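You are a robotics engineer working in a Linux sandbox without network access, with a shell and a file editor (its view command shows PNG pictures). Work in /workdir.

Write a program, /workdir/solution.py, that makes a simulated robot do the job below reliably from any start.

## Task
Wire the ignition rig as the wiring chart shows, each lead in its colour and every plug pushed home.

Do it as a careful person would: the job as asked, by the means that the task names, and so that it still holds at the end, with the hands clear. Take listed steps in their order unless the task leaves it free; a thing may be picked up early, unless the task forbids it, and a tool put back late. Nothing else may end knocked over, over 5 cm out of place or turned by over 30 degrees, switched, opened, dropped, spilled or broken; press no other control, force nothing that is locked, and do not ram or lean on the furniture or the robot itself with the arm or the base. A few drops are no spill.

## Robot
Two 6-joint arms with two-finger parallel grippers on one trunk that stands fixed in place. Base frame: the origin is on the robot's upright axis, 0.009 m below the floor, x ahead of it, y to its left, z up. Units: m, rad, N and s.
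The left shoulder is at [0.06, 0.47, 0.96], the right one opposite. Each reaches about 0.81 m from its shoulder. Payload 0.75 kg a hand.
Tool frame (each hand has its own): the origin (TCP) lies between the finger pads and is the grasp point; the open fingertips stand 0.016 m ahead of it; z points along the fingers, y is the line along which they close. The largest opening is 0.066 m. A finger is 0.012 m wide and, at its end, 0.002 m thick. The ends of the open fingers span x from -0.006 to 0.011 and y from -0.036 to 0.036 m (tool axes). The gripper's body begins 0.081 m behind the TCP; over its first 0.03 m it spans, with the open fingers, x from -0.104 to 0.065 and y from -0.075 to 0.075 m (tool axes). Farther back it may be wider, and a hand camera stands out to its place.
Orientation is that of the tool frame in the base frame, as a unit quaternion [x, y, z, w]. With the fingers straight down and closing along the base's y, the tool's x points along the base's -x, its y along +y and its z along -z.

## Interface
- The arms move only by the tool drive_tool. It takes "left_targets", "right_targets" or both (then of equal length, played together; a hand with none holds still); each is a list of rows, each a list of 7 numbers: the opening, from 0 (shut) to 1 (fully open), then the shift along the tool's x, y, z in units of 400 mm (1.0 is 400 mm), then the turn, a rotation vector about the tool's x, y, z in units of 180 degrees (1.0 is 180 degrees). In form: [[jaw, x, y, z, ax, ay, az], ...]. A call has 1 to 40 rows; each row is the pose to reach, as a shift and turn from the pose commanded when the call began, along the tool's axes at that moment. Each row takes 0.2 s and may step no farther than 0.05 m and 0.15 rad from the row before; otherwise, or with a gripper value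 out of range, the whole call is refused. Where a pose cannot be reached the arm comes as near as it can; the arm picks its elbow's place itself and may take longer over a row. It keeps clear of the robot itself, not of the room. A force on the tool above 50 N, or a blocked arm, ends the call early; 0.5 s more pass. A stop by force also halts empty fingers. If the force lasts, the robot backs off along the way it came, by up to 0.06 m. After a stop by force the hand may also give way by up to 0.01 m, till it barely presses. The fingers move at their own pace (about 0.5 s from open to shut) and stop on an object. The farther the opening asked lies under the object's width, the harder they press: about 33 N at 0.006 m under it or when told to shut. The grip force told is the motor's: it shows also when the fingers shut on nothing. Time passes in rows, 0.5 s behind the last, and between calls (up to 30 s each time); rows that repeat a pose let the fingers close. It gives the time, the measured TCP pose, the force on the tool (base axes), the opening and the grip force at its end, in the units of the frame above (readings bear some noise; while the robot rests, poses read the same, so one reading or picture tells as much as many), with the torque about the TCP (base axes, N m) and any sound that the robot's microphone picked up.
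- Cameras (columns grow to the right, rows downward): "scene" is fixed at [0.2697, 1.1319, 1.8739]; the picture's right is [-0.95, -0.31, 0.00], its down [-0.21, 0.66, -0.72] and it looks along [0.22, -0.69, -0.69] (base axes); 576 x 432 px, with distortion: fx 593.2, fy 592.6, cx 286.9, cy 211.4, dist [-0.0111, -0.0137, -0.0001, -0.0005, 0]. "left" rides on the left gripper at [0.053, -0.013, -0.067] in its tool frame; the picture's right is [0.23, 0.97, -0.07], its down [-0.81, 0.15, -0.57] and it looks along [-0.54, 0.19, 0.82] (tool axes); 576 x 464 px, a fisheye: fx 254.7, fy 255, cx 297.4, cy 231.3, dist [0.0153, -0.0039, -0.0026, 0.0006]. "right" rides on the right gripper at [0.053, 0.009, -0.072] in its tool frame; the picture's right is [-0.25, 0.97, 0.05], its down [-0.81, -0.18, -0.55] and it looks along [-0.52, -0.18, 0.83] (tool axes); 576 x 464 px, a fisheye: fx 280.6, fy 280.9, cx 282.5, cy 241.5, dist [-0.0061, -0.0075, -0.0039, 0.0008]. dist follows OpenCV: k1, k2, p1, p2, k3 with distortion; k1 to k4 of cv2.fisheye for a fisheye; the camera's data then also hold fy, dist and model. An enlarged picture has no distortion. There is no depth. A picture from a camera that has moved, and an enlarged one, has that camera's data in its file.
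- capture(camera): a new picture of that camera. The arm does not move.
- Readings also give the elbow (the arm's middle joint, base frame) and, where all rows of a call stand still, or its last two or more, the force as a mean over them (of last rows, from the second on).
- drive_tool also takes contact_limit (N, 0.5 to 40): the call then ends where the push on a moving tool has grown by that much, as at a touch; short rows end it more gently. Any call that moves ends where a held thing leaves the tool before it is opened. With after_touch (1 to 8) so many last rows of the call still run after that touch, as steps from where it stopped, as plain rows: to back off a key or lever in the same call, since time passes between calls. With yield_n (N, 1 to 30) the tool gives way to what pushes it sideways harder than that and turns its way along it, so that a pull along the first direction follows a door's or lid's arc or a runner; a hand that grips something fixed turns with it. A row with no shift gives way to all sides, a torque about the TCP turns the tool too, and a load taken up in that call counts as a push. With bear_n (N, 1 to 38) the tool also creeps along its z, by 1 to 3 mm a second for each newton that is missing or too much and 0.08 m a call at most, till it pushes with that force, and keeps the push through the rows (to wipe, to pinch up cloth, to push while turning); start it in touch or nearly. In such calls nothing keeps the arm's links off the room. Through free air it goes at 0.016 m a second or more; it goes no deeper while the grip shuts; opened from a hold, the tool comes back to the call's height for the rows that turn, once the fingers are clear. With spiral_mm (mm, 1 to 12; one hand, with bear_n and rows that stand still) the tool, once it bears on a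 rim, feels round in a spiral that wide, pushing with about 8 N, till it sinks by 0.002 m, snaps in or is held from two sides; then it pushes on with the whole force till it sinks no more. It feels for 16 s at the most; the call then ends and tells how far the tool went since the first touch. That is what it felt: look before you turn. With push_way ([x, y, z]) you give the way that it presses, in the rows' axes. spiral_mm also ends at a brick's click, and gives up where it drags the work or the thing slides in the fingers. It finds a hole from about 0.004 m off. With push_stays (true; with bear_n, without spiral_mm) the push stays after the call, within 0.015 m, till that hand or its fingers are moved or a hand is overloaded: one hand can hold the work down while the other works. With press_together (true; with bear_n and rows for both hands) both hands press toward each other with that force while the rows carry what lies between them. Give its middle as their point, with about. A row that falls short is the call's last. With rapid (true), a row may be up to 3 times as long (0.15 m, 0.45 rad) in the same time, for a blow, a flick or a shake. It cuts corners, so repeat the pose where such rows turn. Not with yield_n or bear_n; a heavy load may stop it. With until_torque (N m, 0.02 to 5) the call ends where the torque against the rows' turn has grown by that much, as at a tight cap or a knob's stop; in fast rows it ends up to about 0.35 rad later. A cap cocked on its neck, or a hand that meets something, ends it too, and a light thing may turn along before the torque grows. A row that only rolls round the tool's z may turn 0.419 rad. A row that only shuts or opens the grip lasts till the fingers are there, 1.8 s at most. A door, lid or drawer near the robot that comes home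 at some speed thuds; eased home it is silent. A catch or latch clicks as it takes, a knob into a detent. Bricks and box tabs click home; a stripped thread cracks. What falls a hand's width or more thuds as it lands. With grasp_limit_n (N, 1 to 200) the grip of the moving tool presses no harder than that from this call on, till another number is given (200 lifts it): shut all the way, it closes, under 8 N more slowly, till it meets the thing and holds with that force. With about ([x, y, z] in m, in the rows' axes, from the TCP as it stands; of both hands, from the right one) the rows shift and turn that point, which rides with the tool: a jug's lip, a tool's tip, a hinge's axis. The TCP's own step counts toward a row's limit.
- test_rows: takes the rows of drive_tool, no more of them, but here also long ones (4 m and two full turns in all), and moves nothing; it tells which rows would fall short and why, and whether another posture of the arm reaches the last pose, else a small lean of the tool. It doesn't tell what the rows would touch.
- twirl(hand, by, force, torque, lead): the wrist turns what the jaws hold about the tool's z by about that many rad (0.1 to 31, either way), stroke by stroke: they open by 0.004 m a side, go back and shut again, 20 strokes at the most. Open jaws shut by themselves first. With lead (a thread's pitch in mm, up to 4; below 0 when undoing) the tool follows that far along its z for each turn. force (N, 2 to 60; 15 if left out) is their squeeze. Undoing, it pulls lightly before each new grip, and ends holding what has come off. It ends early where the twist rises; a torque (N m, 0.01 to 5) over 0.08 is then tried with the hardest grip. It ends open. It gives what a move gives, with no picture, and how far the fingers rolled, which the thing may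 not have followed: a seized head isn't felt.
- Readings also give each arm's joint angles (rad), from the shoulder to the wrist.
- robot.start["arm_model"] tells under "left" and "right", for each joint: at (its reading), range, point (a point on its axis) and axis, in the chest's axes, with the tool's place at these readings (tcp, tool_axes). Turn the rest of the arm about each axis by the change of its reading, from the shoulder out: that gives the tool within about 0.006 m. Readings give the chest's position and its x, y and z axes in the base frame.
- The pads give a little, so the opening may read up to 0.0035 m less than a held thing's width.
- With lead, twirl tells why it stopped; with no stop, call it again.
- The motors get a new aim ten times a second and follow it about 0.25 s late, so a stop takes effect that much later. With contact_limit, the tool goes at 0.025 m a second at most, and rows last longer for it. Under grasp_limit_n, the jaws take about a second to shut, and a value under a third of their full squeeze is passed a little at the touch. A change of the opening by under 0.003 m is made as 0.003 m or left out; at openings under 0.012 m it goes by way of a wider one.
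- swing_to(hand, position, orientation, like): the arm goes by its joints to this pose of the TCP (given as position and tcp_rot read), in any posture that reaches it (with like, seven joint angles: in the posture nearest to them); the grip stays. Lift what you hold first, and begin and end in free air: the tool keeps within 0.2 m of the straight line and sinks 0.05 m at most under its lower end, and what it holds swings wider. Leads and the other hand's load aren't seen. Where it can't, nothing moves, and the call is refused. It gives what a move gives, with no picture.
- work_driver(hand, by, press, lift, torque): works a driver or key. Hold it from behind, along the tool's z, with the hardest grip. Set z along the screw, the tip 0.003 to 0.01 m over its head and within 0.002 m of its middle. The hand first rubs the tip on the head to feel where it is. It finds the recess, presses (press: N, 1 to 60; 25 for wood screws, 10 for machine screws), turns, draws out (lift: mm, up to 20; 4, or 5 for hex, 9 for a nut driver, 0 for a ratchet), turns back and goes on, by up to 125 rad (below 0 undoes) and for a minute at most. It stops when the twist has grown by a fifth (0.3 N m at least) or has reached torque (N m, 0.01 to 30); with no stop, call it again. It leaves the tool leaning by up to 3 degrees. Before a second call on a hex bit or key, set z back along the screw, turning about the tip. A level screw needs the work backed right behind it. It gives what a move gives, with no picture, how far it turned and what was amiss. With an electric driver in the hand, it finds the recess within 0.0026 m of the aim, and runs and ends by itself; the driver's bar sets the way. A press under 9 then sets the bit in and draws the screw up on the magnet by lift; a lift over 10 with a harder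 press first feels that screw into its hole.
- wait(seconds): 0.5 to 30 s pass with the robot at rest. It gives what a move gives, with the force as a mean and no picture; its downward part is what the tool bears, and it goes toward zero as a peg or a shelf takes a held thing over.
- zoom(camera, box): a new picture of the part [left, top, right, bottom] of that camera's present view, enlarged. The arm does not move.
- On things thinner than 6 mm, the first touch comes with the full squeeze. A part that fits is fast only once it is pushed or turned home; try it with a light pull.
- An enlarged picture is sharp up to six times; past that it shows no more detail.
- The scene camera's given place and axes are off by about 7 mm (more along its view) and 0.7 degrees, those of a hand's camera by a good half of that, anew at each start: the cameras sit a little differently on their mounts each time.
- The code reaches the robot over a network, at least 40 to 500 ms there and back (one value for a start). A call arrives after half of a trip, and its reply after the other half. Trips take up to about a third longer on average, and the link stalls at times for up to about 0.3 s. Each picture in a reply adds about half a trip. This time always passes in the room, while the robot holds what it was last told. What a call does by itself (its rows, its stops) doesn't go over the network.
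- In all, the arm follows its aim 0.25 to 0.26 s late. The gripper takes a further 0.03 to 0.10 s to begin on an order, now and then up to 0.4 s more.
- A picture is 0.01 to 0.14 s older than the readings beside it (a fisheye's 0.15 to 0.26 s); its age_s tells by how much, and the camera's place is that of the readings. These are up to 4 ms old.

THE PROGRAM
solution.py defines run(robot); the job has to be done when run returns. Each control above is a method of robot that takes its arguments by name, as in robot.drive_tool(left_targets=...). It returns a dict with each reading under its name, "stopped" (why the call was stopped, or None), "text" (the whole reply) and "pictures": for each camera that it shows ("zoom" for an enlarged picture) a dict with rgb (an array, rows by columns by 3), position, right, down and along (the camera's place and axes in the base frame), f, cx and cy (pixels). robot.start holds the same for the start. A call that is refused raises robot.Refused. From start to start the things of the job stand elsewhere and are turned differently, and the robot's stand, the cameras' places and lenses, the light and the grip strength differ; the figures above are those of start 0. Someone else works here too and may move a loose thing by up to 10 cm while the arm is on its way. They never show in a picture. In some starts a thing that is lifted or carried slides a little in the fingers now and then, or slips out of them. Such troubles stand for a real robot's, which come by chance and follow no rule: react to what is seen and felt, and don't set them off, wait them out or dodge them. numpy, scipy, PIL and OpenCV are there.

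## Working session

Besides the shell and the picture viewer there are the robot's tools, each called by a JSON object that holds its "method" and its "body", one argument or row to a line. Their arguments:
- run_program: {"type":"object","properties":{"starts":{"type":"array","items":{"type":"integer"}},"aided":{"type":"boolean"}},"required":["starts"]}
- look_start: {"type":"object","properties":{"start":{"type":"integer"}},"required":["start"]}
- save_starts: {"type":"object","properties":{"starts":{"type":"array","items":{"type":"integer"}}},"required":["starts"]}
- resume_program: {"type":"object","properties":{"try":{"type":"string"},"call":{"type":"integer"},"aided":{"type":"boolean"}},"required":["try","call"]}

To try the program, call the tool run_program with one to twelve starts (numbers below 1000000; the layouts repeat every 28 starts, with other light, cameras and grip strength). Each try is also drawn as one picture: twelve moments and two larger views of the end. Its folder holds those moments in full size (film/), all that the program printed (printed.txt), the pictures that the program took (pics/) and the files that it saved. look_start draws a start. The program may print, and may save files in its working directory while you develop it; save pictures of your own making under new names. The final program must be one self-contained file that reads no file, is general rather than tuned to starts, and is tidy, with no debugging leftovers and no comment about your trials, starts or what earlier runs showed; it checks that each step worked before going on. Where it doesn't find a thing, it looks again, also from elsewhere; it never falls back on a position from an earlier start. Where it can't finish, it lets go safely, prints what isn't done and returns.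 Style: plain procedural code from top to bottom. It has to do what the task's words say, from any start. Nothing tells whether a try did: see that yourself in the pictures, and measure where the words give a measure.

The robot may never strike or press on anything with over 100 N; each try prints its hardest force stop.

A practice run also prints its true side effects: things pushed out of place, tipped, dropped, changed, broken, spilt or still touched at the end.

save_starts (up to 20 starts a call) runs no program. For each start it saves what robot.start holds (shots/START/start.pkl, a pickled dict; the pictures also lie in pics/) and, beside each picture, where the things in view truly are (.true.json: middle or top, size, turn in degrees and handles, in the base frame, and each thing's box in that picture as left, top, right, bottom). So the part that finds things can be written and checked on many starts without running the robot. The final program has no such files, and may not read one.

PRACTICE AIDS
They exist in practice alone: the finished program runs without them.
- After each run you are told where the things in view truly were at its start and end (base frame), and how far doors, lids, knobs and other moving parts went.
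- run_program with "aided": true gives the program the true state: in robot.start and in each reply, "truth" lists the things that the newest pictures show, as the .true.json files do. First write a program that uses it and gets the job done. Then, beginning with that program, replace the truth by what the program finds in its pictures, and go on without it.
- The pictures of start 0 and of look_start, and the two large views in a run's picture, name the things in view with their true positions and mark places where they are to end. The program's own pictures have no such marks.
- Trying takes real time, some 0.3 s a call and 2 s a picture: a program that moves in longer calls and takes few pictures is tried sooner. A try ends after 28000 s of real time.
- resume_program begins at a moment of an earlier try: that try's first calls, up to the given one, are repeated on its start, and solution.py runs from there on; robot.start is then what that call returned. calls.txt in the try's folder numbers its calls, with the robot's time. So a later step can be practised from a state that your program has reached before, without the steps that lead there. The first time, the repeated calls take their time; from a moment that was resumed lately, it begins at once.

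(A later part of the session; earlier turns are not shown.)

```bash
cd /workdir; for r in runs/031_*; do echo "== $r"; ls $r | tr '\n' ' '; echo; sort $r/printed.txt 2>/dev/null | uniq -c | sort -rn | head -8 | cut -c1-200; done; ls runs/031_start1016/film
```

```text
== runs/031_start1016
calls.txt film film.png pics printed.txt solution.py 
== runs/031_start1018
calls.txt film film.png pics printed.txt solution.py 
      1 Setback: the right hand does not see the plug that it is to take.
== runs/031_start1019
calls.txt film film.png pics printed.txt solution.py 
== runs/031_start1020
pics printed.txt solution.py 
     82 Setback: the hanging plug is not seen.
      1 Setback: the right hand does not see the plug that it is to take.
      1 Setback: the arm was stopped in row 23 (left hand): the force on the tool passed its limit at 50 N (the readings are from after the stop); the commanded pose is now the measured one.
      1 Setback: something keeps the fingers from a plug.
      1 Setback: no clear way was found for the arms.
      1 Setback: a plug is no longer where it was seen.
== runs/031_start1021
calls.txt film film.png pics printed.txt solution.py 
     37 Setback: no yellow lead was found.
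      5 Setback: the right hand does not see the plug that it is to take.
      3 Setback: a plug is no longer where it was seen.
      1 Setback: the hanging plug is not seen.
      1 Setback: the arm was stopped in row 6 (right hand): the force on the tool passed its limit at 50 N (the readings are from after the stop); the commanded pose is now the measured one.
      1 Not done: the yellow lead from the feed to the coil plus.
      1 Not done: the red lead from the cylinder 1 to the far left tower.
== runs/031_start1023
calls.txt film film.png pics printed.txt solution.py 
== runs/031_start1026
calls.txt film film.png pics printed.txt solution.py 
== runs/031_start1027
calls.txt film film.png pics printed.txt solution.py 
== runs/031_start1029
calls.txt film film.png pics printed.txt solution.py 
      7 Setback: the right hand does not see the plug that it is to take.
      1 Setback: a plug has left the left hand.
== runs/031_start1031
calls.txt film film.png pics printed.txt solution.py 
== runs/031_start1033
calls.txt film film.png pics printed.txt solution.py 
== runs/031_start1035
calls.txt film film.png pics printed.txt solution.py 
      1 Setback: the plug does not go home in the coil plus.
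00_0s.png
01_53s.png
02_111s.png
03_185s.png
04_306s.png
05_474s.png
06_656s.png
07_860s.png
08_1064s.png
09_1320s.png
10_1627s.png
11_1925s.png
```

View /workdir/runs/031_start1021/film.png

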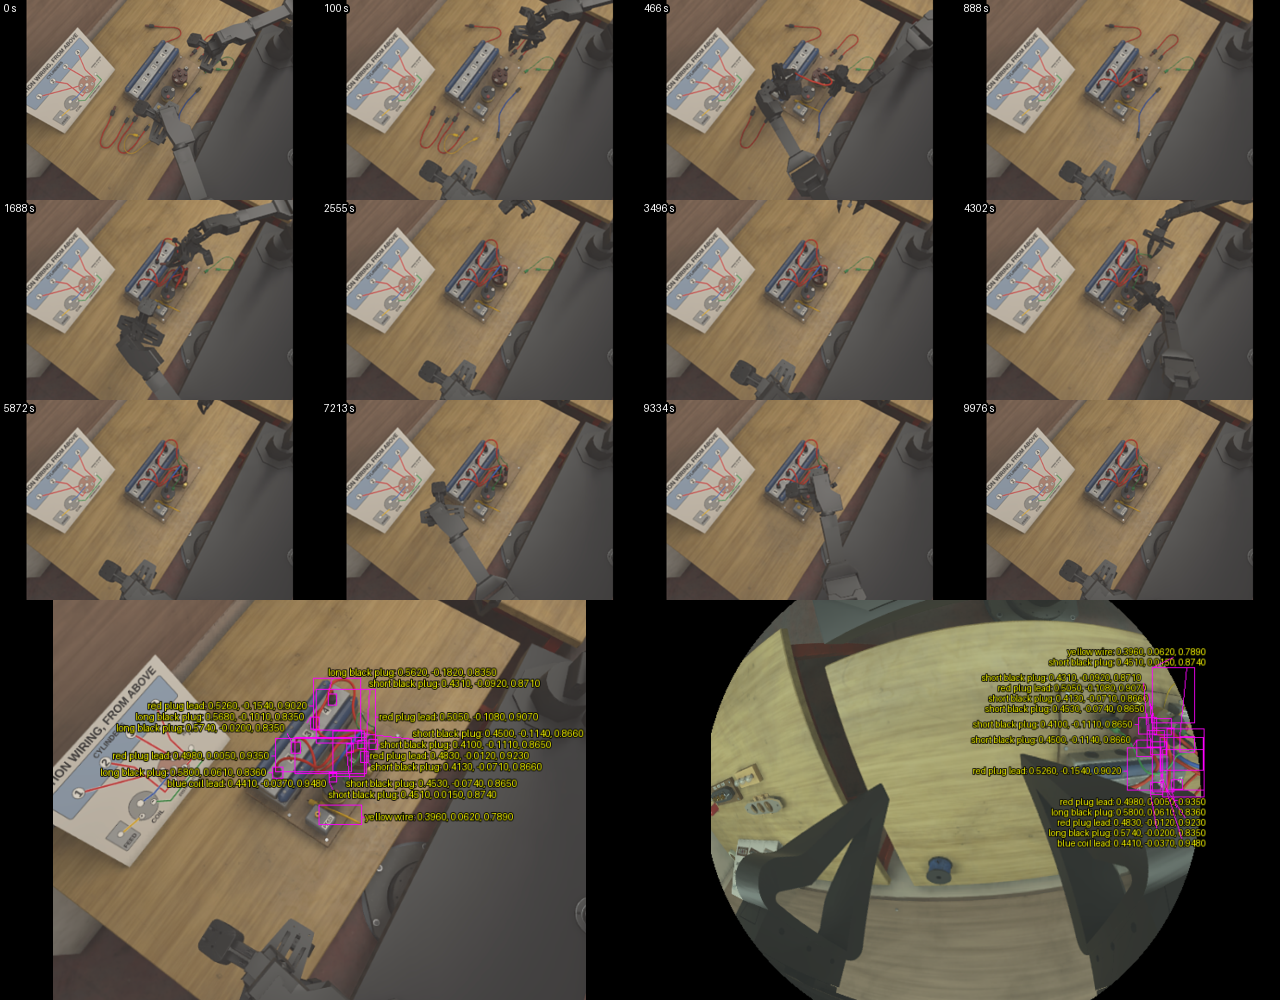

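```bash
cd /workdir; cat src/70_handling.py
```

```text
# ---------------------------------------------------------------- taking up a lead

BENCH_PLAY = (0.012, 0.003)  # how much wider than a lying plug the jaws are, at first and at last


def plug_in_hand(kind, angle, ahead=0.004, proud=0.0176):
    """The pose in the tool frame of a plug between the pads, at an angle to the fingers."""
    way = about(1, angle)[..., 2]
    return pose(axes(way, [0, 1, 0]), [0.0025, 0, ahead] + way * (measure(kind, "pin") + proud))


def by_the_pin(kind, angle=1.8):
    """The hold that leaves a plug's body free for the other hand."""
    return plug_in_hand(kind, angle, 0.008, -0.018 if kind == "long" else -0.014)


def width_at(kind, by_pin):
    return 2 * measure(kind, "pin radius" if by_pin else "radius")


def is_by_pin(kind, held):
    return length(held[:3, 3]) < measure(kind, "pin") + 0.005


def hold_of(hand):
    """How far a held plug's shoulder stands before the middle of the pads, and its axis beyond it."""
    holds = arms[hand]["holds"]
    way, tip = holds["pose"][:3, 2], holds["pose"][:3, 3] - PADS
    return tip @ way - measure(holds["kind"], "pin"), np.cross(tip, way)[1] * np.sign(way[0])


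def tool_round(T, held, turn):
    """The tool pose that brings a held plug to the pose T, turned about the plug's axis."""
    return T @ pose(about(2, turn), np.zeros(3)) @ np.linalg.inv(held)


def backed(T, by):
    return shifted(T, -T[..., :3, 2] * by)


def raised(T, by):
    """A tool pose lifted as steeply as the plane of its pads allows."""
    across = T[..., :3, 1]
    return shifted(T, unit(UP - across * across[..., 2:]) * by)


def watch(hand, target, away, above, bearing=np.zeros(3)):
    """Take a hand's camera to a free place at about this distance from a target, best looking along a bearing."""
    options = [(target + (UP * above - heading(turn) * (away + farther)) * scale, -heading(turn + twist),
                6 * heading(turn) @ bearing + 3 * scale - 20 * farther)
               for turn in TURNS[::2] for twist in (0, -0.6, 0.6)
               for scale, farther in ((1, 0), (0.8, 0), (1, 0.08), (0.9, 0.18), (0.8, 0.32))]
    eyes, backs, liking = map(np.array, zip(*options))
    q, merit = merits(hand, gaze(hand, eyes, target, backs)[:, None], 0.025)
    travel_to_best({hand: q[:, 0]}, merit + liking + from_other_arm(hand, q), "look")


def between_pads(held):
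    """A plug's pose in the tool frame, brought into the plane in which the shut pads keep it."""
    return pose(axes(held[:3, 2] * [1, 0, 1], [0, 1, 0]), held[:3, 3] * [1, 0, 1])


def close_on(hand, kind, T):
    """Shut the hand on the plug at T and make sure that it holds it."""
    held = between_pads(np.linalg.inv(tool_pose(hand)) @ T)
    by_pin = is_by_pin(kind, held)
    set_jaw(hand, 0.0)
    width, opening = width_at(kind, by_pin), arms[hand]["opening"]
    if not max(width - 0.006, 0.001) < opening < width + 0.0005:
        raise Trouble("the %s hand did not get hold of its plug" % hand)
    arms[hand]["holds"] = dict(kind=kind, pose=held, by_pin=by_pin, opening=opening)
    check_hold(hand)


def check_hold(hand):
    """See how the plug sits in the hand now. The fingers hide one that is held by its pin."""
    holds = arms[hand]["holds"]
    if holds["by_pin"]:
        return
    tool, best = tool_pose(hand), 0.5
    expected = tool @ between_pads(holds["pose"])
    view = look(hand, placed(expected, -UP * 0.02), 0.5)
    for slide, pivot in ((0.001, 0.04), (0.004, 0.2), (0.01, 0.35)):
        T, fit = fit_held(view, hand, expected, (slide, 0.001, slide), pivot)
        fit -= 12 * length(T[:3, 3] - expected[:3, 3])
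        if fit > best:
            best, held = fit, np.linalg.inv(tool) @ T
            holds["pose"] = pose(axes(held[:3, 2], [0, 1, 0]), held[:3, 3])
        if best > 0.75 - 25 * slide:
            break


def grasps_on_bench(plug, by_pin):
    """Pairs of tool poses that take a lying plug, with the jaws wide and nearly shut, the fingertips just off the bench."""
    kind, way = plug["kind"], plug["pose"][:3, 2]
    T = pose(axes(way, np.cross(way, UP)), plug["pose"][:3, 3])
    poses = np.concatenate([tool_round(T, by_the_pin(kind, angle) if by_pin else plug_in_hand(kind, angle, 0.008, 0.0145),
                                       np.arange(-0.6, 0.61, 0.1) + (angle < 0) * np.pi)
                            for sign in (1, -1) for angle in sign * np.radians(np.arange(90 if by_pin else 42, 127, 6))])
    poses = np.concatenate([shifted(poses, T[:3, 0] * aside) for aside in (0, -0.005, 0.005)])
    stages = []
    for play in BENCH_PLAY:
        half = (width_at(kind, by_pin) + play) / 2
        lowest = placed(poses, [(x, y, 0.016) for x in (-0.006, 0.011) for y in (-half, half)])[..., 2].min(axis=1)
        stages.append(backed(poses, np.maximum(bench() + play / 10 - lowest, 0)[:, None] / -poses[:, 2:3, 2]))
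    return np.stack(stages, axis=1)


def bite_of(held):
    """How far the fingertips reach past the axis of a plug between them."""
    way = held[..., :3, 2]
    return np.maximum(*[np.cross([x, 0, 0.016] - held[..., :3, 3], way)[..., 1] * np.sign(way[..., 0]) for x in (-0.006, 0.011)])


def is_wrong_end(kind):
    """A red lead has to hang from its long plug; the short one only serves to lay it where that can be taken."""
    return job["colour"] == "red" and kind == "short"


def picked_by_pin(hand, kind):
    """Whether a hand has to pick a plug by its pin for the plug to end in the right hold; hand-overs swap pin and body."""
    own, other = job["parts"][hand], job["parts"][OTHER[hand]]
    return not is_wrong_end(kind) and (not own["socket"] if kind == own["kind"] else bool(other["socket"]))


def grasp_merits(hand, plug, others):
    """Postures above and at each grasp of a lying plug, and how good each grasp is."""
    kind, part, arm = plug["kind"], job["parts"][hand], dict(arms[hand])
    by_pin = picked_by_pin(hand, kind)
    wide, snug = np.swapaxes(grasps_on_bench(plug, by_pin), 0, 1)
    arms[hand].update(jaw=0, opening=width_at(kind, by_pin) + BENCH_PLAY[0])
    q, merit = merits(hand, np.stack([raised(wide, 0.05), raised(wide, 0.012), wide], axis=1),
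                      np.array([0.008, 0.003, -0.006]))
    for other in others:
        if other is not plug:
            back = np.arange(0.002, measure(other["kind"], "length"), 0.004)
            crowding = apart(*balls(hand, q[:, 2]), placed(other["pose"], -UP * back[:, None]), np.interp(back, *profile(other["kind"]).T))
            merit += 250 * np.minimum(crowding - 0.003, 0)
    arms[hand] = arm
    held = np.linalg.inv(snug) @ plug["pose"]
    angle, bite = np.arctan2(held[:, 0, 2], held[:, 2, 2]), bite_of(held)
    if is_wrong_end(kind):
        merit -= 7 + 4 * np.maximum(1.45 - np.abs(angle), 0)  # held crosswise, the lead keeps off the hand's body
    elif by_pin:
        merit -= 1 if kind == "long" else 2
    elif kind == part["kind"]:
        merit += np.maximum(3 - 9 * np.abs(angle - part["angle"]), 0)
    merit += 200 * np.minimum(bite, 0.007) + 1200 * np.minimum(bite - 0.004, 0) - 3 * np.maximum(np.abs(angle) - 1.6, 0)
    merit += 5 * plug["fit"] - 2 * sum(length((grip_point(plug) - place)[:2]) < 0.016 for place in job["tried"])
    return q, merit - 3 * np.abs(snug[:, 2, 1]) - 100 * np.abs(held[:, 1, 3])


def may_lie(plug):
    """Whether a plug is near enough to something to rest on it."""
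    return room_at(placed(plug["pose"], -UP * [[0], [0.04]])).min() < 0.025


def seen_again(view, plug, reach):
    """A lying plug as a view from close by shows it, or None."""
    seen = refit_freely(view, refit(view, plug, (0.01, 0.01, 0.003), 0.1, reach))
    return seen if seen["fit"] > 0.5 and colour_of(view, plug["kind"], seen["pose"]) in (plug["colour"], None) else None


def hover_over(hand, plug, others):
    """Go over a lying plug and choose the grasp by what is seen from there; gives the plug and the choice."""
    q, merit = grasp_merits(hand, plug, others)
    for _ in range(3):
        choice = best_of(merit, "take a plug from the bench")
        travel({hand: q[choice, 0]})
        view, expected = look(hand, grip_point(plug), 0.45), grip_point(plug)
        plug = seen_again(view, plug, 0.008) or next(filter(may_lie, plugs_near(view, plug["kind"], plug["colour"], expected)), None)
        if not plug:
            raise Trouble("a plug is no longer where it was seen")
        if length(grip_point(plug) - expected) < 0.002:
            break
        q, merit = grasp_merits(hand, plug, others)
        merit -= 2 * length(q[:, 0] - arms[hand]["q"])
        if merit[choice] > merit.max() - 0.5 and length(grip_point(plug) - expected) < 0.01:
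            break
    return plug, choice


def pick_up(hand, plug, others):
    """Take a plug from the bench. One that the fingers only just get hold of is drawn to a better place instead."""
    kind, by_pin = plug["kind"], picked_by_pin(hand, plug["kind"])
    retire(OTHER[hand])
    set_jaw(hand, width_at(kind, by_pin) + BENCH_PLAY[0])
    try:
        plug, choice = hover_over(hand, plug, [other for other in others if other is not plug])
    finally:
        job["tried"].append(grip_point(plug))
    move_to(hand, raised(grasps_on_bench(plug, by_pin)[choice, 0], 0.02), within=0.002, pace=0.4)
    view = look(hand, grip_point(plug), 0.45)
    seen = seen_again(view, plug, 0.003)
    if not seen and not behind_fingers(view, placed(plug["pose"], -UP * [[0], [0.02], [0.04]])).any():
        raise Trouble("a plug is no longer where it was seen")
    plug = seen or plug
    wide, snug = grasps_on_bench(plug, by_pin)[choice]
    if room_for(hand, joints_for(hand, wide)) < -0.009:
        raise Trouble("a plug is not where there is room to take it")
    move_to(hand, wide, within=0.002, pace=0.4)
    set_jaw(hand, width_at(kind, by_pin) + BENCH_PLAY[1])
    if move_to(hand, snug, within=0.002, pace=0.4) > 0.007:
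        relax(hand)
        raise Trouble("something keeps the fingers from a plug")
    close_on(hand, kind, plug["pose"])
    homeward = unit((arms[hand]["shoulder"] - grip_point(plug)) * [1, 1, 0])
    if bite_of(arms[hand]["holds"]["pose"]) < 0.001:
        move_to(hand, shifted(tool_pose(hand), unit(homeward - 0.7 * plug["pose"][:3, 2]) * [0.05, 0.05, 0] + UP * 0.008), pace=0.3)
        arms[hand]["holds"] = None
        raise Trouble("a plug could not be gripped deeply enough")
    move_to(hand, shifted(tool_pose(hand), UP * 0.05 + homeward * 0.005), pace=0.5)
    spot = placed(plug["pose"], -UP * 0.14) * [1, 1, 0] + UP * (bench() + 0.19)
    hold_up(hand, [spot + homeward * by for by in (0, 0.05, -0.05, 0.1, 0.16, 0.22)])
    check_hold(hand)


def hold_up(hand, spots, liking=lambda q: 0):
    """Let the held lead hang down to one of some spots, the first if it can be; liking rates the arm's postures."""
    kind, held = arms[hand]["holds"]["kind"], arms[hand]["holds"]["pose"]
    places = np.array([spot + UP * z for spot in spots for z in (0, 0.04)])
    leans = [np.zeros(3)] + [heading(turn) * lean for turn in TURNS[::4] for lean in (0.3, 0.6, 0.9, 1.2)]
    R = np.array([rotation(lean) @ axes(-UP, heading(turn)) for lean in leans for turn in TURNS[::3]])
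    below = hanging_end(tail_of(kind, pose(R, np.zeros(3)) @ held))[0]
    T = pose(R, places[:, None] - below).reshape(-1, 4, 4)
    q, merit = merits(hand, T[:, None], 0.03)
    end = tail_of(kind, T @ held)
    job["hangs off"] = np.zeros(3)
    merit += (4 * T[:, 2, 3] - 1.5 * end[1][:, 2] - 0.3 * length(q[:, 0] - arms[hand]["q"])
              - 15 * np.repeat(length((places - spots[0])[:, :2]), len(R)) + 40 * np.minimum(room_for_lead([end]), 0.08))
    free = (np.isfinite(merit) & (unwound(hand, q[:, 0], -UP) > 0.02)
            & (T[:, 2, 3] > bench() + LEADS[job["colour"]][0] * size() + 0.06))
    travel_to_best({hand: q[free, 0]}, merit[free] + liking(q[free, 0]), "hold a lead up", 0.7)


def look_at_plug(hand, plug, reach):
    far = length(grip_point(plug) - (tool_pose(hand) @ mount_of(hand))[:3, 3])
    return look(hand, placed(plug["pose"], -UP * 0.025), (0.035 + reach) / far), far


def at_rest(hand, plug, reach):
    """Watch a plug that no hand holds until it is still; gives it as it then is, or None."""
    last, misses = None, 0
    for attempt in range(14):
        view, far = look_at_plug(hand, plug, reach)
        T, fit = fit_free(view, plug["kind"], plug["pose"], reach)
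        seen = dict(plug, pose=T) if fit > 0.62 else None
        if seen and last and length(grip_point(seen) - grip_point(last)) < 0.012 * far:
            return seen
        if seen:
            plug, misses = dict(plug, pose=nudged(plug["pose"], gap(plug["pose"], T) / 2)), 0
        else:
            reach, misses = min(reach + 0.008, 0.03), misses + 1
        if misses > 3:
            break
        last = seen
        wait(0.5 if seen and attempt % 2 == 0 else 1.7)
    return None


def in_other_hand(hand, plug, reach):
    """The plug that the other hand holds, as this hand sees it, or None. From close by the fingers may hide it."""
    holder, holds, tool = OTHER[hand], arms[OTHER[hand]]["holds"], tool_pose(OTHER[hand])
    view = look_at_plug(hand, plug, reach)[0]
    T, fit = fit_held(view, holder, plug["pose"], reach / 2, 0.2 if holds["by_pin"] else 0.04)
    seen = dict(plug, pose=T) if fit > 0.5 else None if reach > 0.005 else plug
    if not seen and holds["by_pin"]:  # its lead may have swung it far round, which calls for a new plan
        starts = pivoted(plug["pose"], placed(tool, PADS + UP * 0.004), tool[:3, 1], (-0.7, 0.7, 0.85, 1))
        T, fit = max((fit_held(view, holder, start, reach / 2, 0.2) for start in starts), key=lambda result: result[1])
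    if fit > (0.7 if seen else 0.6) and angle_between(T[:3, 2], held_pose(holder)[:3, 2]) > 0.15:
        holds["pose"] = between_pads(np.linalg.inv(tool) @ T)
    return seen


def grasps_in_air(hand, T, held, lead, margin=0.025):
    """Postures before and at the grasps all round a plug, and their merit."""
    grasps = tool_round(T, held, TURNS)
    q, merit = merits(hand, np.stack([backed(grasps, 0.06), grasps], axis=1), 0.012)
    return q, merit + 150 * np.minimum(past_palm(hand, q[:, 1], lead) - margin, 0)


def take(hand, plug, held, before, see, play):
    """Go from the posture before a plug onto it by sight, with this much play in the jaws, and shut them."""
    kind = plug["kind"]
    width = width_at(kind, is_by_pin(kind, held))
    travel({hand: before}, 0.7)
    set_jaw(hand, width + play)
    for reach in (0.012, 0.004, 0.004, 0.004):
        plug = see(hand, plug, reach)
        if not plug:
            raise Trouble("the %s hand does not see the plug that it is to take" % hand)
        grasp = pose(axes(plug["pose"][:3, 2], tool_pose(hand, before)[:3, 1]), plug["pose"][:3, 3]) @ np.linalg.inv(held)
        miss = gap(tool_pose(hand), grasp)
        if length(miss[:3]) < 0.0017 and length(miss[3:]) < 0.07:
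            break
        if room_for_both({hand: joints_for(hand, grasp)}) < -0.009:
            raise Trouble("a plug is not where there is room to take it")
        if length(miss[:2]) > 0.004 and miss[2] > 0.04:
            move_to(hand, backed(grasp, 0.035), pace=0.4)
        move_to(hand, grasp, within=0.0015, pace=0.4)
    if play > 0.012:
        set_jaw(hand, width + 0.007)
    close_on(hand, kind, plug["pose"])


def may_hang(plug):
    """Whether a plug is where the free end of the held lead can be."""
    tail = tail_of(plug["kind"], plug["pose"])[0]
    return room_at(tail[None])[0] > 0.03 and length(tail - lead_ends({})[0][0]) < LEADS[job["colour"]][0] * size() + 0.03


def see_hanging(hand):
    """Find the plug that hangs from the other hand, first from where the bare bench is behind it."""
    holder, kind = OTHER[hand], job["parts"][hand]["kind"]
    for behind, away, above in ((-0.2, 0.26, 0.15), (-0.28, 0.2, 0.22), (0.1, 0.28, 0.1), (-0.4, 0.28, 0.08)):
        expected = lead_from(lead_ends({}))[-2]
        watch(hand, expected, away, above, unit((on_rig([behind, 0.35 * SIDE[holder], 0]) - expected) * [1, 1, 0]))
        wait(2)
        check_hold(holder)
        for near, spread in ((expected, 0.6), (expected + UP * 0.07, 0.95)):
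            for plug in list(filter(may_hang, plugs_near(look(hand, near, spread), kind, job["colour"], near)))[:3]:
                plug = at_rest(hand, plug, 0.015)
                if plug and may_hang(plug):
                    job["hangs off"] = tail_of(kind, plug["pose"])[0] - hanging_end(lead_ends({})[0])[0]
                    return plug
    raise Trouble("the hanging plug is not seen")


def take_hanging(hand):
    """Have the other hand hold the lead up before the rig, and take the plug that hangs down."""
    holder, part = OTHER[hand], job["parts"][hand]
    spot, along = on_rig([-0.29, 0, 0.18]), heading(job["rig"][3] + np.pi / 2)
    spots = [spot + along * (SIDE[holder] * y - spot[1]) for y in (0.03, 0.09, -0.03)]
    facing = about(2, (0, 1.3, -1.3)[job["setbacks"] % 3]) @ along * SIDE[hand]
    held = plug_in_hand(part["kind"], max(part["angle"], 1.0))
    holds = {**all_holds(), hand: dict(kind=part["kind"], pose=held)}
    planned = {h: job["parts"][h]["posture"] for h in HANDS if job["parts"][h]["socket"]}
    retire(hand)
    set_jaw(hand, JAW_SPAN)

    def grasps(T, lead, holding):
        q, merit = grasps_in_air(hand, T, held, lead, 0.045)
        q, merit = q[np.isfinite(merit)], merit[np.isfinite(merit)]
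        twist = twisted(0, {holder: holding, hand: q[:, 1]}, {holder: holding, **planned}, holds)
        return q, merit - 0.2 * length(q[:, 1] - part["posture"]) - twist_cost(twist)

    def liking(holding):
        merit = grasps(pose(axes(-UP, along), spots[0] - UP * 0.03), np.zeros((0, 3)), holding[:, None])[1]
        return merit.max(axis=1, initial=-20) - 2 * unit(held_pose(holder, holding)[:, :2, 2]) @ facing[:2]

    hold_up(holder, spots, liking)
    plug = see_hanging(hand)
    tail, way = tail_of(part["kind"], plug["pose"])
    leads = [lead_from(lead_ends({}) + [(tail, unit(way * [bulge, bulge, 1]))]) for bulge in (1, 1.8)]
    q, merit = grasps(plug["pose"], np.vstack(leads), arms[holder]["q"])
    take(hand, plug, held, q[best_of(merit + from_other_arm(hand, q), "take the hanging plug"), 0], at_rest, 0.024)
    job["hung"] = {hand: arms[hand]["q"] for hand in HANDS}


def let_go(hand, wider):
    """Open the hand a little and draw it back; if something holds it, open it wider."""
    arms[hand]["holds"] = None
    for _ in range(3):
        set_jaw(hand, min(arms[hand]["opening"] + wider, JAW_SPAN))
        if go_while_free(hand, -0.07 * tool_pose(hand)[:3, 2]):
            break


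def go_while_free(hand, by):
    """Shift the tool by this much, or as far as there is room; gives whether nothing held it back."""
    q = joints_for(hand, shifted(tool_pose(hand), np.linspace(0, 1, 15)[:, None] * by))
    room = room_for_both({hand: q})
    free = np.cumprod((ease_of(hand, q) > -0.05) & (room > min(room[0], 0.005) - 0.003)).sum()
    try:
        follow([{hand: q[free - 1]}] if free > 1 else [], 0.4)
    except Caught as trouble:
        note(trouble)
        return False
    return True


def let_hang():
    """Go back to where the hanging plug was taken, and let it hang again."""
    travel(job["hung"], 0.7)
    let_go(min(HANDS, key=lambda hand: tool_pose(hand)[2, 3]), 0.04)


def lay_down(hand, stretched=True):
    """Lay the held lead out on the bench beside the rig; if it is plugged in, put it down as near as it allows."""
    nearer = np.clip(length((on_rig([-0.04, 0.31 * SIDE[hand], 0]) - arms[hand]["shoulder"])[:2]) - 0.52, 0, 0.1)
    holds, far_end = arms[hand]["holds"], on_rig([-0.04 - 0.7 * nearer, (0.31 + 0.7 * nearer) * SIDE[hand], 0.1])
    places = [(x, y, z) for x in (-0.24, -0.16) for y in (0.1, 0.25, 0.4) for z in (0.04, 0.1, 0.2)]
    if stretched and len(lead_ends({})) == 1:
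        hold_up(hand, [far_end + UP * z - heading(job["rig"][3]) * by for by in (0, 0.04, 0.08) for z in (0, 0.08)],
                lambda q: -14 * tool_pose(hand, q)[:, 2, 3])
        places = [(x, 0.4 + nearer, z) for x in (-0.24, -0.2) for z in (0.03, 0.045, 0.06)]
    T = pose(axes(-UP, heading(TURNS[::3])), on_rig(np.array(places) * [1, SIDE[hand], 1])[:, None]).reshape(-1, 4, 4)
    q, merit = merits(hand, T[:, None], 0.005)
    tail, way = tail_of(holds["kind"], T @ holds["pose"])
    merit += T[:, :3, 3] @ [-10, 20 * SIDE[hand], -80] + 2 * dot(way, unit(far_end - tail))
    travel_to_best({hand: q[:, 0]}, np.where(room_for_both({hand: q[:, 0]}) > 0.003, merit, -np.inf), "put a plug down", 0.5)
    if is_wrong_end(holds["kind"]):
        job["tried"].append(tool_pose(hand)[:3, 3])
    let_go(hand, 0.02)


def meeting_places(kind, fixed):
    """Poses of a plug at which the hands might meet, with the lead's other end fixed or free."""
    poses = []
    for turn in TURNS[::3]:
        for lean in (0.6, 1.0, 1.4, 1.8):
            way = heading(turn) * np.sin(lean) - UP * np.cos(lean)
            if fixed:
                reach = 0.62 * LEADS[job["colour"]][0] * size()
                tails = [fixed[0][0] + reach * (heading(turn + aside) * np.cos(rise) + UP * np.sin(rise))
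                         for rise in (lean / 2, lean / 2 + 0.35) for aside in (-0.7, 0, 0.7)]
            else:
                tails = [[on_rig([-0.28, 0, 0])[0] + x, 0, bench() + z] + way * [0.05, 0, 0]
                         for x in (-0.02, 0.03) for z in (0.33, 0.39, 0.45)]
            poses += [pose(axes(way, UP), tail + way * measure(kind, "length")) for tail in tails]
    return poses


def hand_over(hand):
    """Give this hand the plug that the other holds: the pin if that holds the body, else the body."""
    giver = OTHER[hand]
    kind, given = arms[giver]["holds"]["kind"], arms[giver]["holds"]["pose"]
    by_pin = not arms[giver]["holds"]["by_pin"]
    held = by_the_pin(kind) if by_pin else plug_in_hand(kind, job["parts"][hand]["angle"])
    job["hangs off"] = np.zeros(3)
    set_jaw(hand, width_at(kind, by_pin) + 0.011)
    fingers = 2 * len(FINGER)
    own, others = hand_balls(hand), hand_balls(giver)
    round_plug = placed(tool_round(given, held, TURNS), own[:, :3])
    close = apart(round_plug[:, :fingers], own[:fingers, 3], others[:, :3], others[:, 3])
    wide = apart(round_plug[:, fingers:], own[fingers:, 3], others[:, :3], others[:, 3])
    spacing = np.where((close > -0.001) & (wide > 0.025), 400 * np.minimum(close, 0.004) + 30 * np.minimum(wide, 0.05), -np.inf)
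    spacing = np.array([np.roll(spacing, k) for k in range(len(TURNS))])
    fixed = lead_ends({})[1:]
    options = []
    for T in [held_pose(giver)] + meeting_places(kind, fixed):
        ends = [tail_of(kind, T)] + fixed
        q, merit = grasps_in_air(hand, T, held, lead_from(ends))
        if fixed and not by_pin:
            merit -= 0.5 * length(q[:, 1] - job["parts"][hand]["posture"])
        if np.isfinite(merit).any():
            giving, other_merit = grasps_in_air(giver, T, given, lead_from(ends))
            other_merit += 200 * np.minimum(room_for_both({giver: giving[:, 1], hand: rest_posture(hand)}, [giver]) - 0.02, 0)
            total = other_merit[:, None] + merit + spacing + 60 * min(room_for_lead(ends), 0.05)
            twist = twisted(job["twist"], {}, {giver: giving[:, 1:]})
            total -= 0.5 * twist_cost(twist)
            if not by_pin:
                total -= twist_cost(twisted(twist, {hand: q[:, 1]}, {hand: job["parts"][hand]["posture"]},
                                            {hand: dict(kind=kind, pose=held)}))
            k, j = np.unravel_index(total.argmax(), total.shape)
            options.append((total[k, j] - 5 * length(T[:3, 3] - held_pose(giver)[:3, 3]), giving[k, 1], q[j]))
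    merit = [total + 200 * min(apart(*balls(hand, q[0]), *balls(giver, giving)) - 0.025, 0) for total, giving, q in options]
    _, giving, q = options[best_of(merit, "hand a plug over")]
    if room_for_both({giver: way_between(giver, arms[giver]["q"], giving, np.linspace(0, 1, 25))}).min() < 0.012:
        retire(hand)
    travel({giver: giving}, 0.7)
    check_hold(giver)
    take(hand, dict(kind=kind, pose=held_pose(giver)), held, q[0], in_other_hand, 0.011)
    let_go(giver, 0.012)
    retire(giver)
    check_hold(hand)
```

```bash
cd /workdir; cat src/85_plan.py src/90_main.py
```

```text
# ---------------------------------------------------------------- planning

GRIP_ANGLES = np.radians([43, 48, 58, 65, 72])  # between the fingers and the pin


def ways_past_others(hand, socket):
    """The posture and merit of each grip angle and turn at a socket, and what each lead yet to come takes from that."""
    kind = plug_for(socket)
    bare, losses = np.zeros((len(GRIP_ANGLES), len(TURNS))), np.zeros((len(WIRING), len(GRIP_ANGLES), len(TURNS)))
    as_it_is, postures = dict(arms[hand]), []
    for k, angle in enumerate(GRIP_ANGLES):
        arms[hand].update(jaw=0, opening=2 * measure(kind, "radius") + 0.004,
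                          holds=dict(kind=kind, pose=plug_in_hand(kind, angle)))
        q, merit = ways_in(hand, socket)
        bare[k] = merit - 25 * (angle - (0.82 if kind == "long" else 1.15)) ** 2 - 9 * (kind != "long" and angle < 1)
        postures.append(q[:, 0])
        able = np.isfinite(merit)
        middles, radii = balls(hand, q[able])
        for n, (_, *sockets) in enumerate(WIRING):
            if socket not in sockets and not is_wired(*sockets) and able.any():
                room = ((room_at(middles, sockets) - radii).min(axis=-1) - ROOM_TO_PLUG).min(axis=1)
                from_lead = apart(middles, radii, arch(sockets[0]), 0.004).min(axis=1)
                losses[n, k, able] = (np.where(room > 0, 400 * np.maximum(0.005 - room, 0), np.inf)
                                      + 100 * np.maximum(0.025 - from_lead, 0) + 250 * np.maximum(-from_lead, 0))
    arms[hand] = as_it_is
    return np.array(postures), bare, losses


def plan_wiring():
    """The order of the open leads, with the hand and the grip angle for each socket, that leaves the hands most room."""
    wired = frozenset(n for n, (_, *sockets) in enumerate(WIRING) if is_wired(*sockets))
    standing, job["plugged"] = job["plugged"], [socket for n in wired for socket in WIRING[n][1:]]
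    turn_to(None, [])
    ways = {(hand, socket): ways_past_others(hand, socket) for hand in HANDS for socket in SOCKETS if socket not in job["plugged"]}
    job["plugged"] = standing
    plans = {wired: (0, [])}
    for _ in range(len(WIRING) - len(wired)):
        longer = {}
        for done, (cost, steps) in plans.items():
            for n in set(range(len(WIRING))) - done:
                colour, *sockets = WIRING[n]
                ends = [[], []]
                for k, socket in enumerate(sockets):
                    for hand in HANDS:
                        postures, bare, losses = ways[hand, socket]
                        merit = with_twist(bare - losses[list(done)].sum(axis=0))
                        best = np.unravel_index(merit.argmax(), merit.shape)
                        ends[k].append(dict(hand=hand, socket=socket, kind=plug_for(socket), merit=merit[best],
                                            angle=GRIP_ANGLES[best[0]], posture=postures[best]))
                for second in ends[0]:
                    for first in ends[1]:
                        total = (cost + sum(np.exp(1.5 - max(end["merit"], -9) / 2) for end in (first, second))
                                 - 0.3 * (first["kind"] == "bullet") * len(done)
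                                 + (first["hand"] == second["hand"]) * (0.3 if colour == "red" else 3)
                                 + 1.5 * covers_next(sockets, [WIRING[k][1] for k in done]))
                        if total < longer.get(done | {n}, [np.inf])[0]:
                            longer[done | {n}] = (total, steps + [(colour, first, second)])
        plans = longer
    return plans.popitem()[1][1]


# ---------------------------------------------------------------- the job

# Where the left hand looks for leads, in the rig's frame; the right hand's places mirror these.
LOOKOUTS = np.array([(-0.06, 0.33, 0), (-0.24, 0.33, 0), (-0.29, 0.06, 0), (0.05, 0.33, 0), (-0.14, 0.48, 0),
                     (-0.2, 0.1, 0.06), (-0.03, 0.13, 0.08), (-0.2, -0.08, 0.06), (-0.3, 0.45, 0), (-0.1, 0.3, 0.04)])


def survey(hand, target):
    """The plugs that lie round a place; above the bench, only those of the lead in work."""
    out = (target - arms[hand]["shoulder"]) * [1, 1, 0]
    retire(OTHER[hand])
    set_jaw(hand, JAW_SPAN)
    try:
        watch(hand, target, max(0.05, length(out) - 0.52), 0.33)
    except Trouble:
        return []
    if target[2] < bench() + 0.03:
        return plugs_on_bench(look(hand, target, 0.7), target)
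    view = look(hand, target, 0.55)
    return [plug for kind in PLUGS if job["colour"] in COLOURS[kind] for plug in plugs_near(view, kind, job["colour"], target)]


def find_plug():
    """Look round the rig for a plug of the lead in work that a hand can take: gives hand, plug and plugs near it."""
    colour = job["colour"]
    hands = HANDS[::1 if SOCKETS[job["sockets"][1]][1] > 0 else -1]
    retire(hands[1])
    follow_rig(hands[0])
    for hand in hands:
        known = [grip_point(plug) for seer, plug in job["lying"] if seer == hand and plug["colour"] == colour]
        lookouts = np.roll(LOOKOUTS, -{"red": 0, "blue": 2}.get(colour, 1), axis=0)
        for target in known[:1] + list(on_rig(lookouts * [1, SIDE[hand], 1])):
            plugs = list(filter(may_lie, survey(hand, target)))
            rated = [(grasp_merits(taker, plug, plugs)[1].max() - 1.5 * (taker != hand), taker, plug)
                     for plug in plugs if plug["colour"] == colour for taker in HANDS]
            merit, taker, plug = max(rated, key=lambda item: item[0], default=(-np.inf, None, None))
            job["lying"] = ([(hand, other) for other in plugs if other is not plug and not is_wrong_end(other["kind"])]
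                            + [item for item in job["lying"] if length(grip_point(item[1]) - target) > 0.2])
            if merit > -10:
                return taker, plug, plugs
    raise Trouble("no %s lead was found" % colour)


def next_step(first, second):
    """Do what comes next for a lead, by what the hands hold and what is plugged in."""
    standing = sorted((part for part in (first, second) if part["socket"] in job["plugged"]),
                      key=lambda part: part["socket"] not in job["loose"])
    part = standing[0] if standing and not holders() else second if first in standing else first
    hand, socket = part["hand"], part["socket"]
    job["parts"] = {hand: part, OTHER[hand]: second if second["hand"] != hand else dict(second, socket=None)}
    if standing and not holders():
        take_seated(hand, socket)
        if len(standing) == 2:
            seat(hand, socket, *as_it_stands(hand, socket))
        else:
            draw_out(hand, socket)
    elif not holders():
        pick_up(*find_plug())
    elif len(holders()) == 2:
        if not sits_well(hand):
            let_hang()
            raise Trouble("a plug does not sit well in the hand")
        plug_in(hand, socket, bring_both(hand, socket))
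    elif standing and holders() == [hand] and sits_well(hand):
        plug_in(hand, socket, bring_one(hand, socket))
    elif not standing and is_wrong_end(arms[holders()[0]]["holds"]["kind"]):
        lay_down(holders()[0])
    elif not standing and job["parts"][OTHER[holders()[0]]]["socket"] and sits_well(holders()[0]):
        take_hanging(OTHER[holders()[0]])
    else:
        hand_over(OTHER[holders()[0]])


def recover():
    """After a setback: take the empty hands out of the way and see what the others hold."""
    wait(1)
    for hand in HANDS:
        if not arms[hand]["holds"] or arms[hand]["opening"] < 0.001:
            let_go(hand, 0.01)
            retire(hand)
    for hand in holders():
        check_hold(hand)
        if sunk(held_pose(hand)[None, :3, 3])[0]:
            draw_out(hand, min(job["sockets"], key=lambda socket: length(seat_of(socket)[:3, 3] - held_pose(hand)[:3, 3])))


def free_hands():
    """Put down whatever the hands hold and take them away from the rig."""
    for attempt in range(4):
        try:
            if len(holders()) == 2 and attempt < 2:
                let_hang()
            for hand in holders():
                if attempt < 3:
                    lay_down(hand, attempt < 2)
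                else:
                    go_while_free(hand, UP * (bench() + 0.03 - tool_pose(hand)[2, 3]))
                    let_go(hand, 0.02)
            for hand in HANDS:
                retire(hand)
            return
        except (Trouble, job["robot"].Refused) as trouble:
            note(trouble)


def is_wired(*sockets):
    return all(socket in job["plugged"] and socket not in job["loose"] for socket in sockets)


def turn_to(colour, sockets):
    """Make a lead the one in work; the others on the rig are things to keep clear of."""
    leads = [arch(a) for _, a, b in WIRING if {a, b} <= set(job["plugged"]) - set(sockets)]
    job.update(colour=colour, sockets=sockets, leads=np.reshape(leads, (-1, 3)), setbacks=0)


def wire(colour, first, second):
    """Try to put one lead in, with some patience for setbacks, and more once a plug of it is in."""
    turn_to(colour, [first["socket"], second["socket"]])
    recovered = 0
    for _ in range(20):
        try:
            if recovered < job["setbacks"] < 9:
                recovered = job["setbacks"]
                recover()
            if is_wired(*job["sockets"]) or job["setbacks"] > (6 if is_wired(first["socket"]) else 3):
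                break
            next_step(first, second)
        except (Trouble, job["robot"].Refused) as trouble:
            note(trouble)
    free_hands()
    turn_to(None, [])
    return is_wired(first["socket"], second["socket"])


def state_of(hand, camera, socket):
    """What a camera sees at a socket: a plug that is "home", "likely" home or "loose", an "empty" hole, or nothing."""
    kind, home = plug_for(socket), seat_of(socket)
    view = dict(look_at_plug(hand, dict(kind=kind, pose=home), 0.015)[0], pose=camera)
    T, fit = best_fit([view], kind, [shifted(home, UP * z) for z in (0, 0.004, 0.008, 0.013)],
                      spread_of(home, (0.001, 0.001, 0.005), 0.03), 0.003)
    if fit > 0.55 and T[2, 3] < home[2, 3] + 0.0015:
        return "home" if fit > 0.72 else "likely"
    if fit > 0.7:
        return "loose"
    points, tangents = ring(HOLES[kind])
    uv, normals = outline(view, on_rig(points + SOCKETS[socket]), tangents @ rig_frame()[:3, :3].T)
    if inside(view, uv).all():
        shift = np.array(cv2.minMaxLoc(outline_scores(view, uv, normals, (10, 10)))[3]) - 10
        if outline_shift(view, uv + shift, normals)[1] > 0.7:
            return "empty"
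    return None


def inspect():
    """Look at the plugs from several sides until each has been seen to be home; note those that are loose or out."""
    states = {socket: [] for socket in job["plugged"]}
    for hand, bearing in (("left", -1.2), ("right", 1.2), ("left", -0.3), ("right", 0.3), ("left", -1.8), ("right", 1.8)):
        doubtful = [socket for socket, seen in states.items()
                    if "home" not in seen and max(map(seen.count, ("likely", "empty"))) < 2]
        if not doubtful:
            break
        try:
            retire(OTHER[hand])
            set_jaw(hand, JAW_SPAN)
            watch(hand, on_rig(np.mean([SOCKETS[socket] for socket in doubtful], axis=0)), 0.27, 0.17, heading(bearing))
            view = look(hand, on_rig([-0.07, 0, 0.1]), 0.75)
            if len(locate(view)) > 4:
                for socket in doubtful:
                    states[socket].append(state_of(hand, view["pose"], socket))
        except (Trouble, job["robot"].Refused) as trouble:
            note(trouble)
    for socket, seen in states.items():
        if "home" in seen or seen.count("likely") > seen.count("loose") + seen.count("empty"):
            job["loose"].discard(socket)
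        elif "loose" in seen:
            job["loose"].add(socket)
        elif "empty" in seen or len(seen) > 4:
            job["plugged"].remove(socket)
            job["loose"].discard(socket)
    free_hands()


def note(trouble):
    job["setbacks"] += 1
    print("Setback: %s." % trouble)


def run(robot):
    try:
        begin(robot)
        find_rig()
        for hand in HANDS:
            calibrate_arm(hand)
        for attempts in (3, 3, 2, 1, 1):
            if is_wired(*SOCKETS):
                break
            job["heard"] = ""
            for step in plan_wiring():
                for _ in range(attempts):
                    if wire(*step):
                        break
                if "pop" in job["heard"]:  # a plug has come out: see which before other leads are laid over it
                    break
            inspect()
    except (Trouble, robot.Refused) as trouble:
        note(trouble)
    for colour, a, b in WIRING:
        if not is_wired(a, b):
            print("Not done: the %s lead from the %s to the %s." % (colour, a, b))
```

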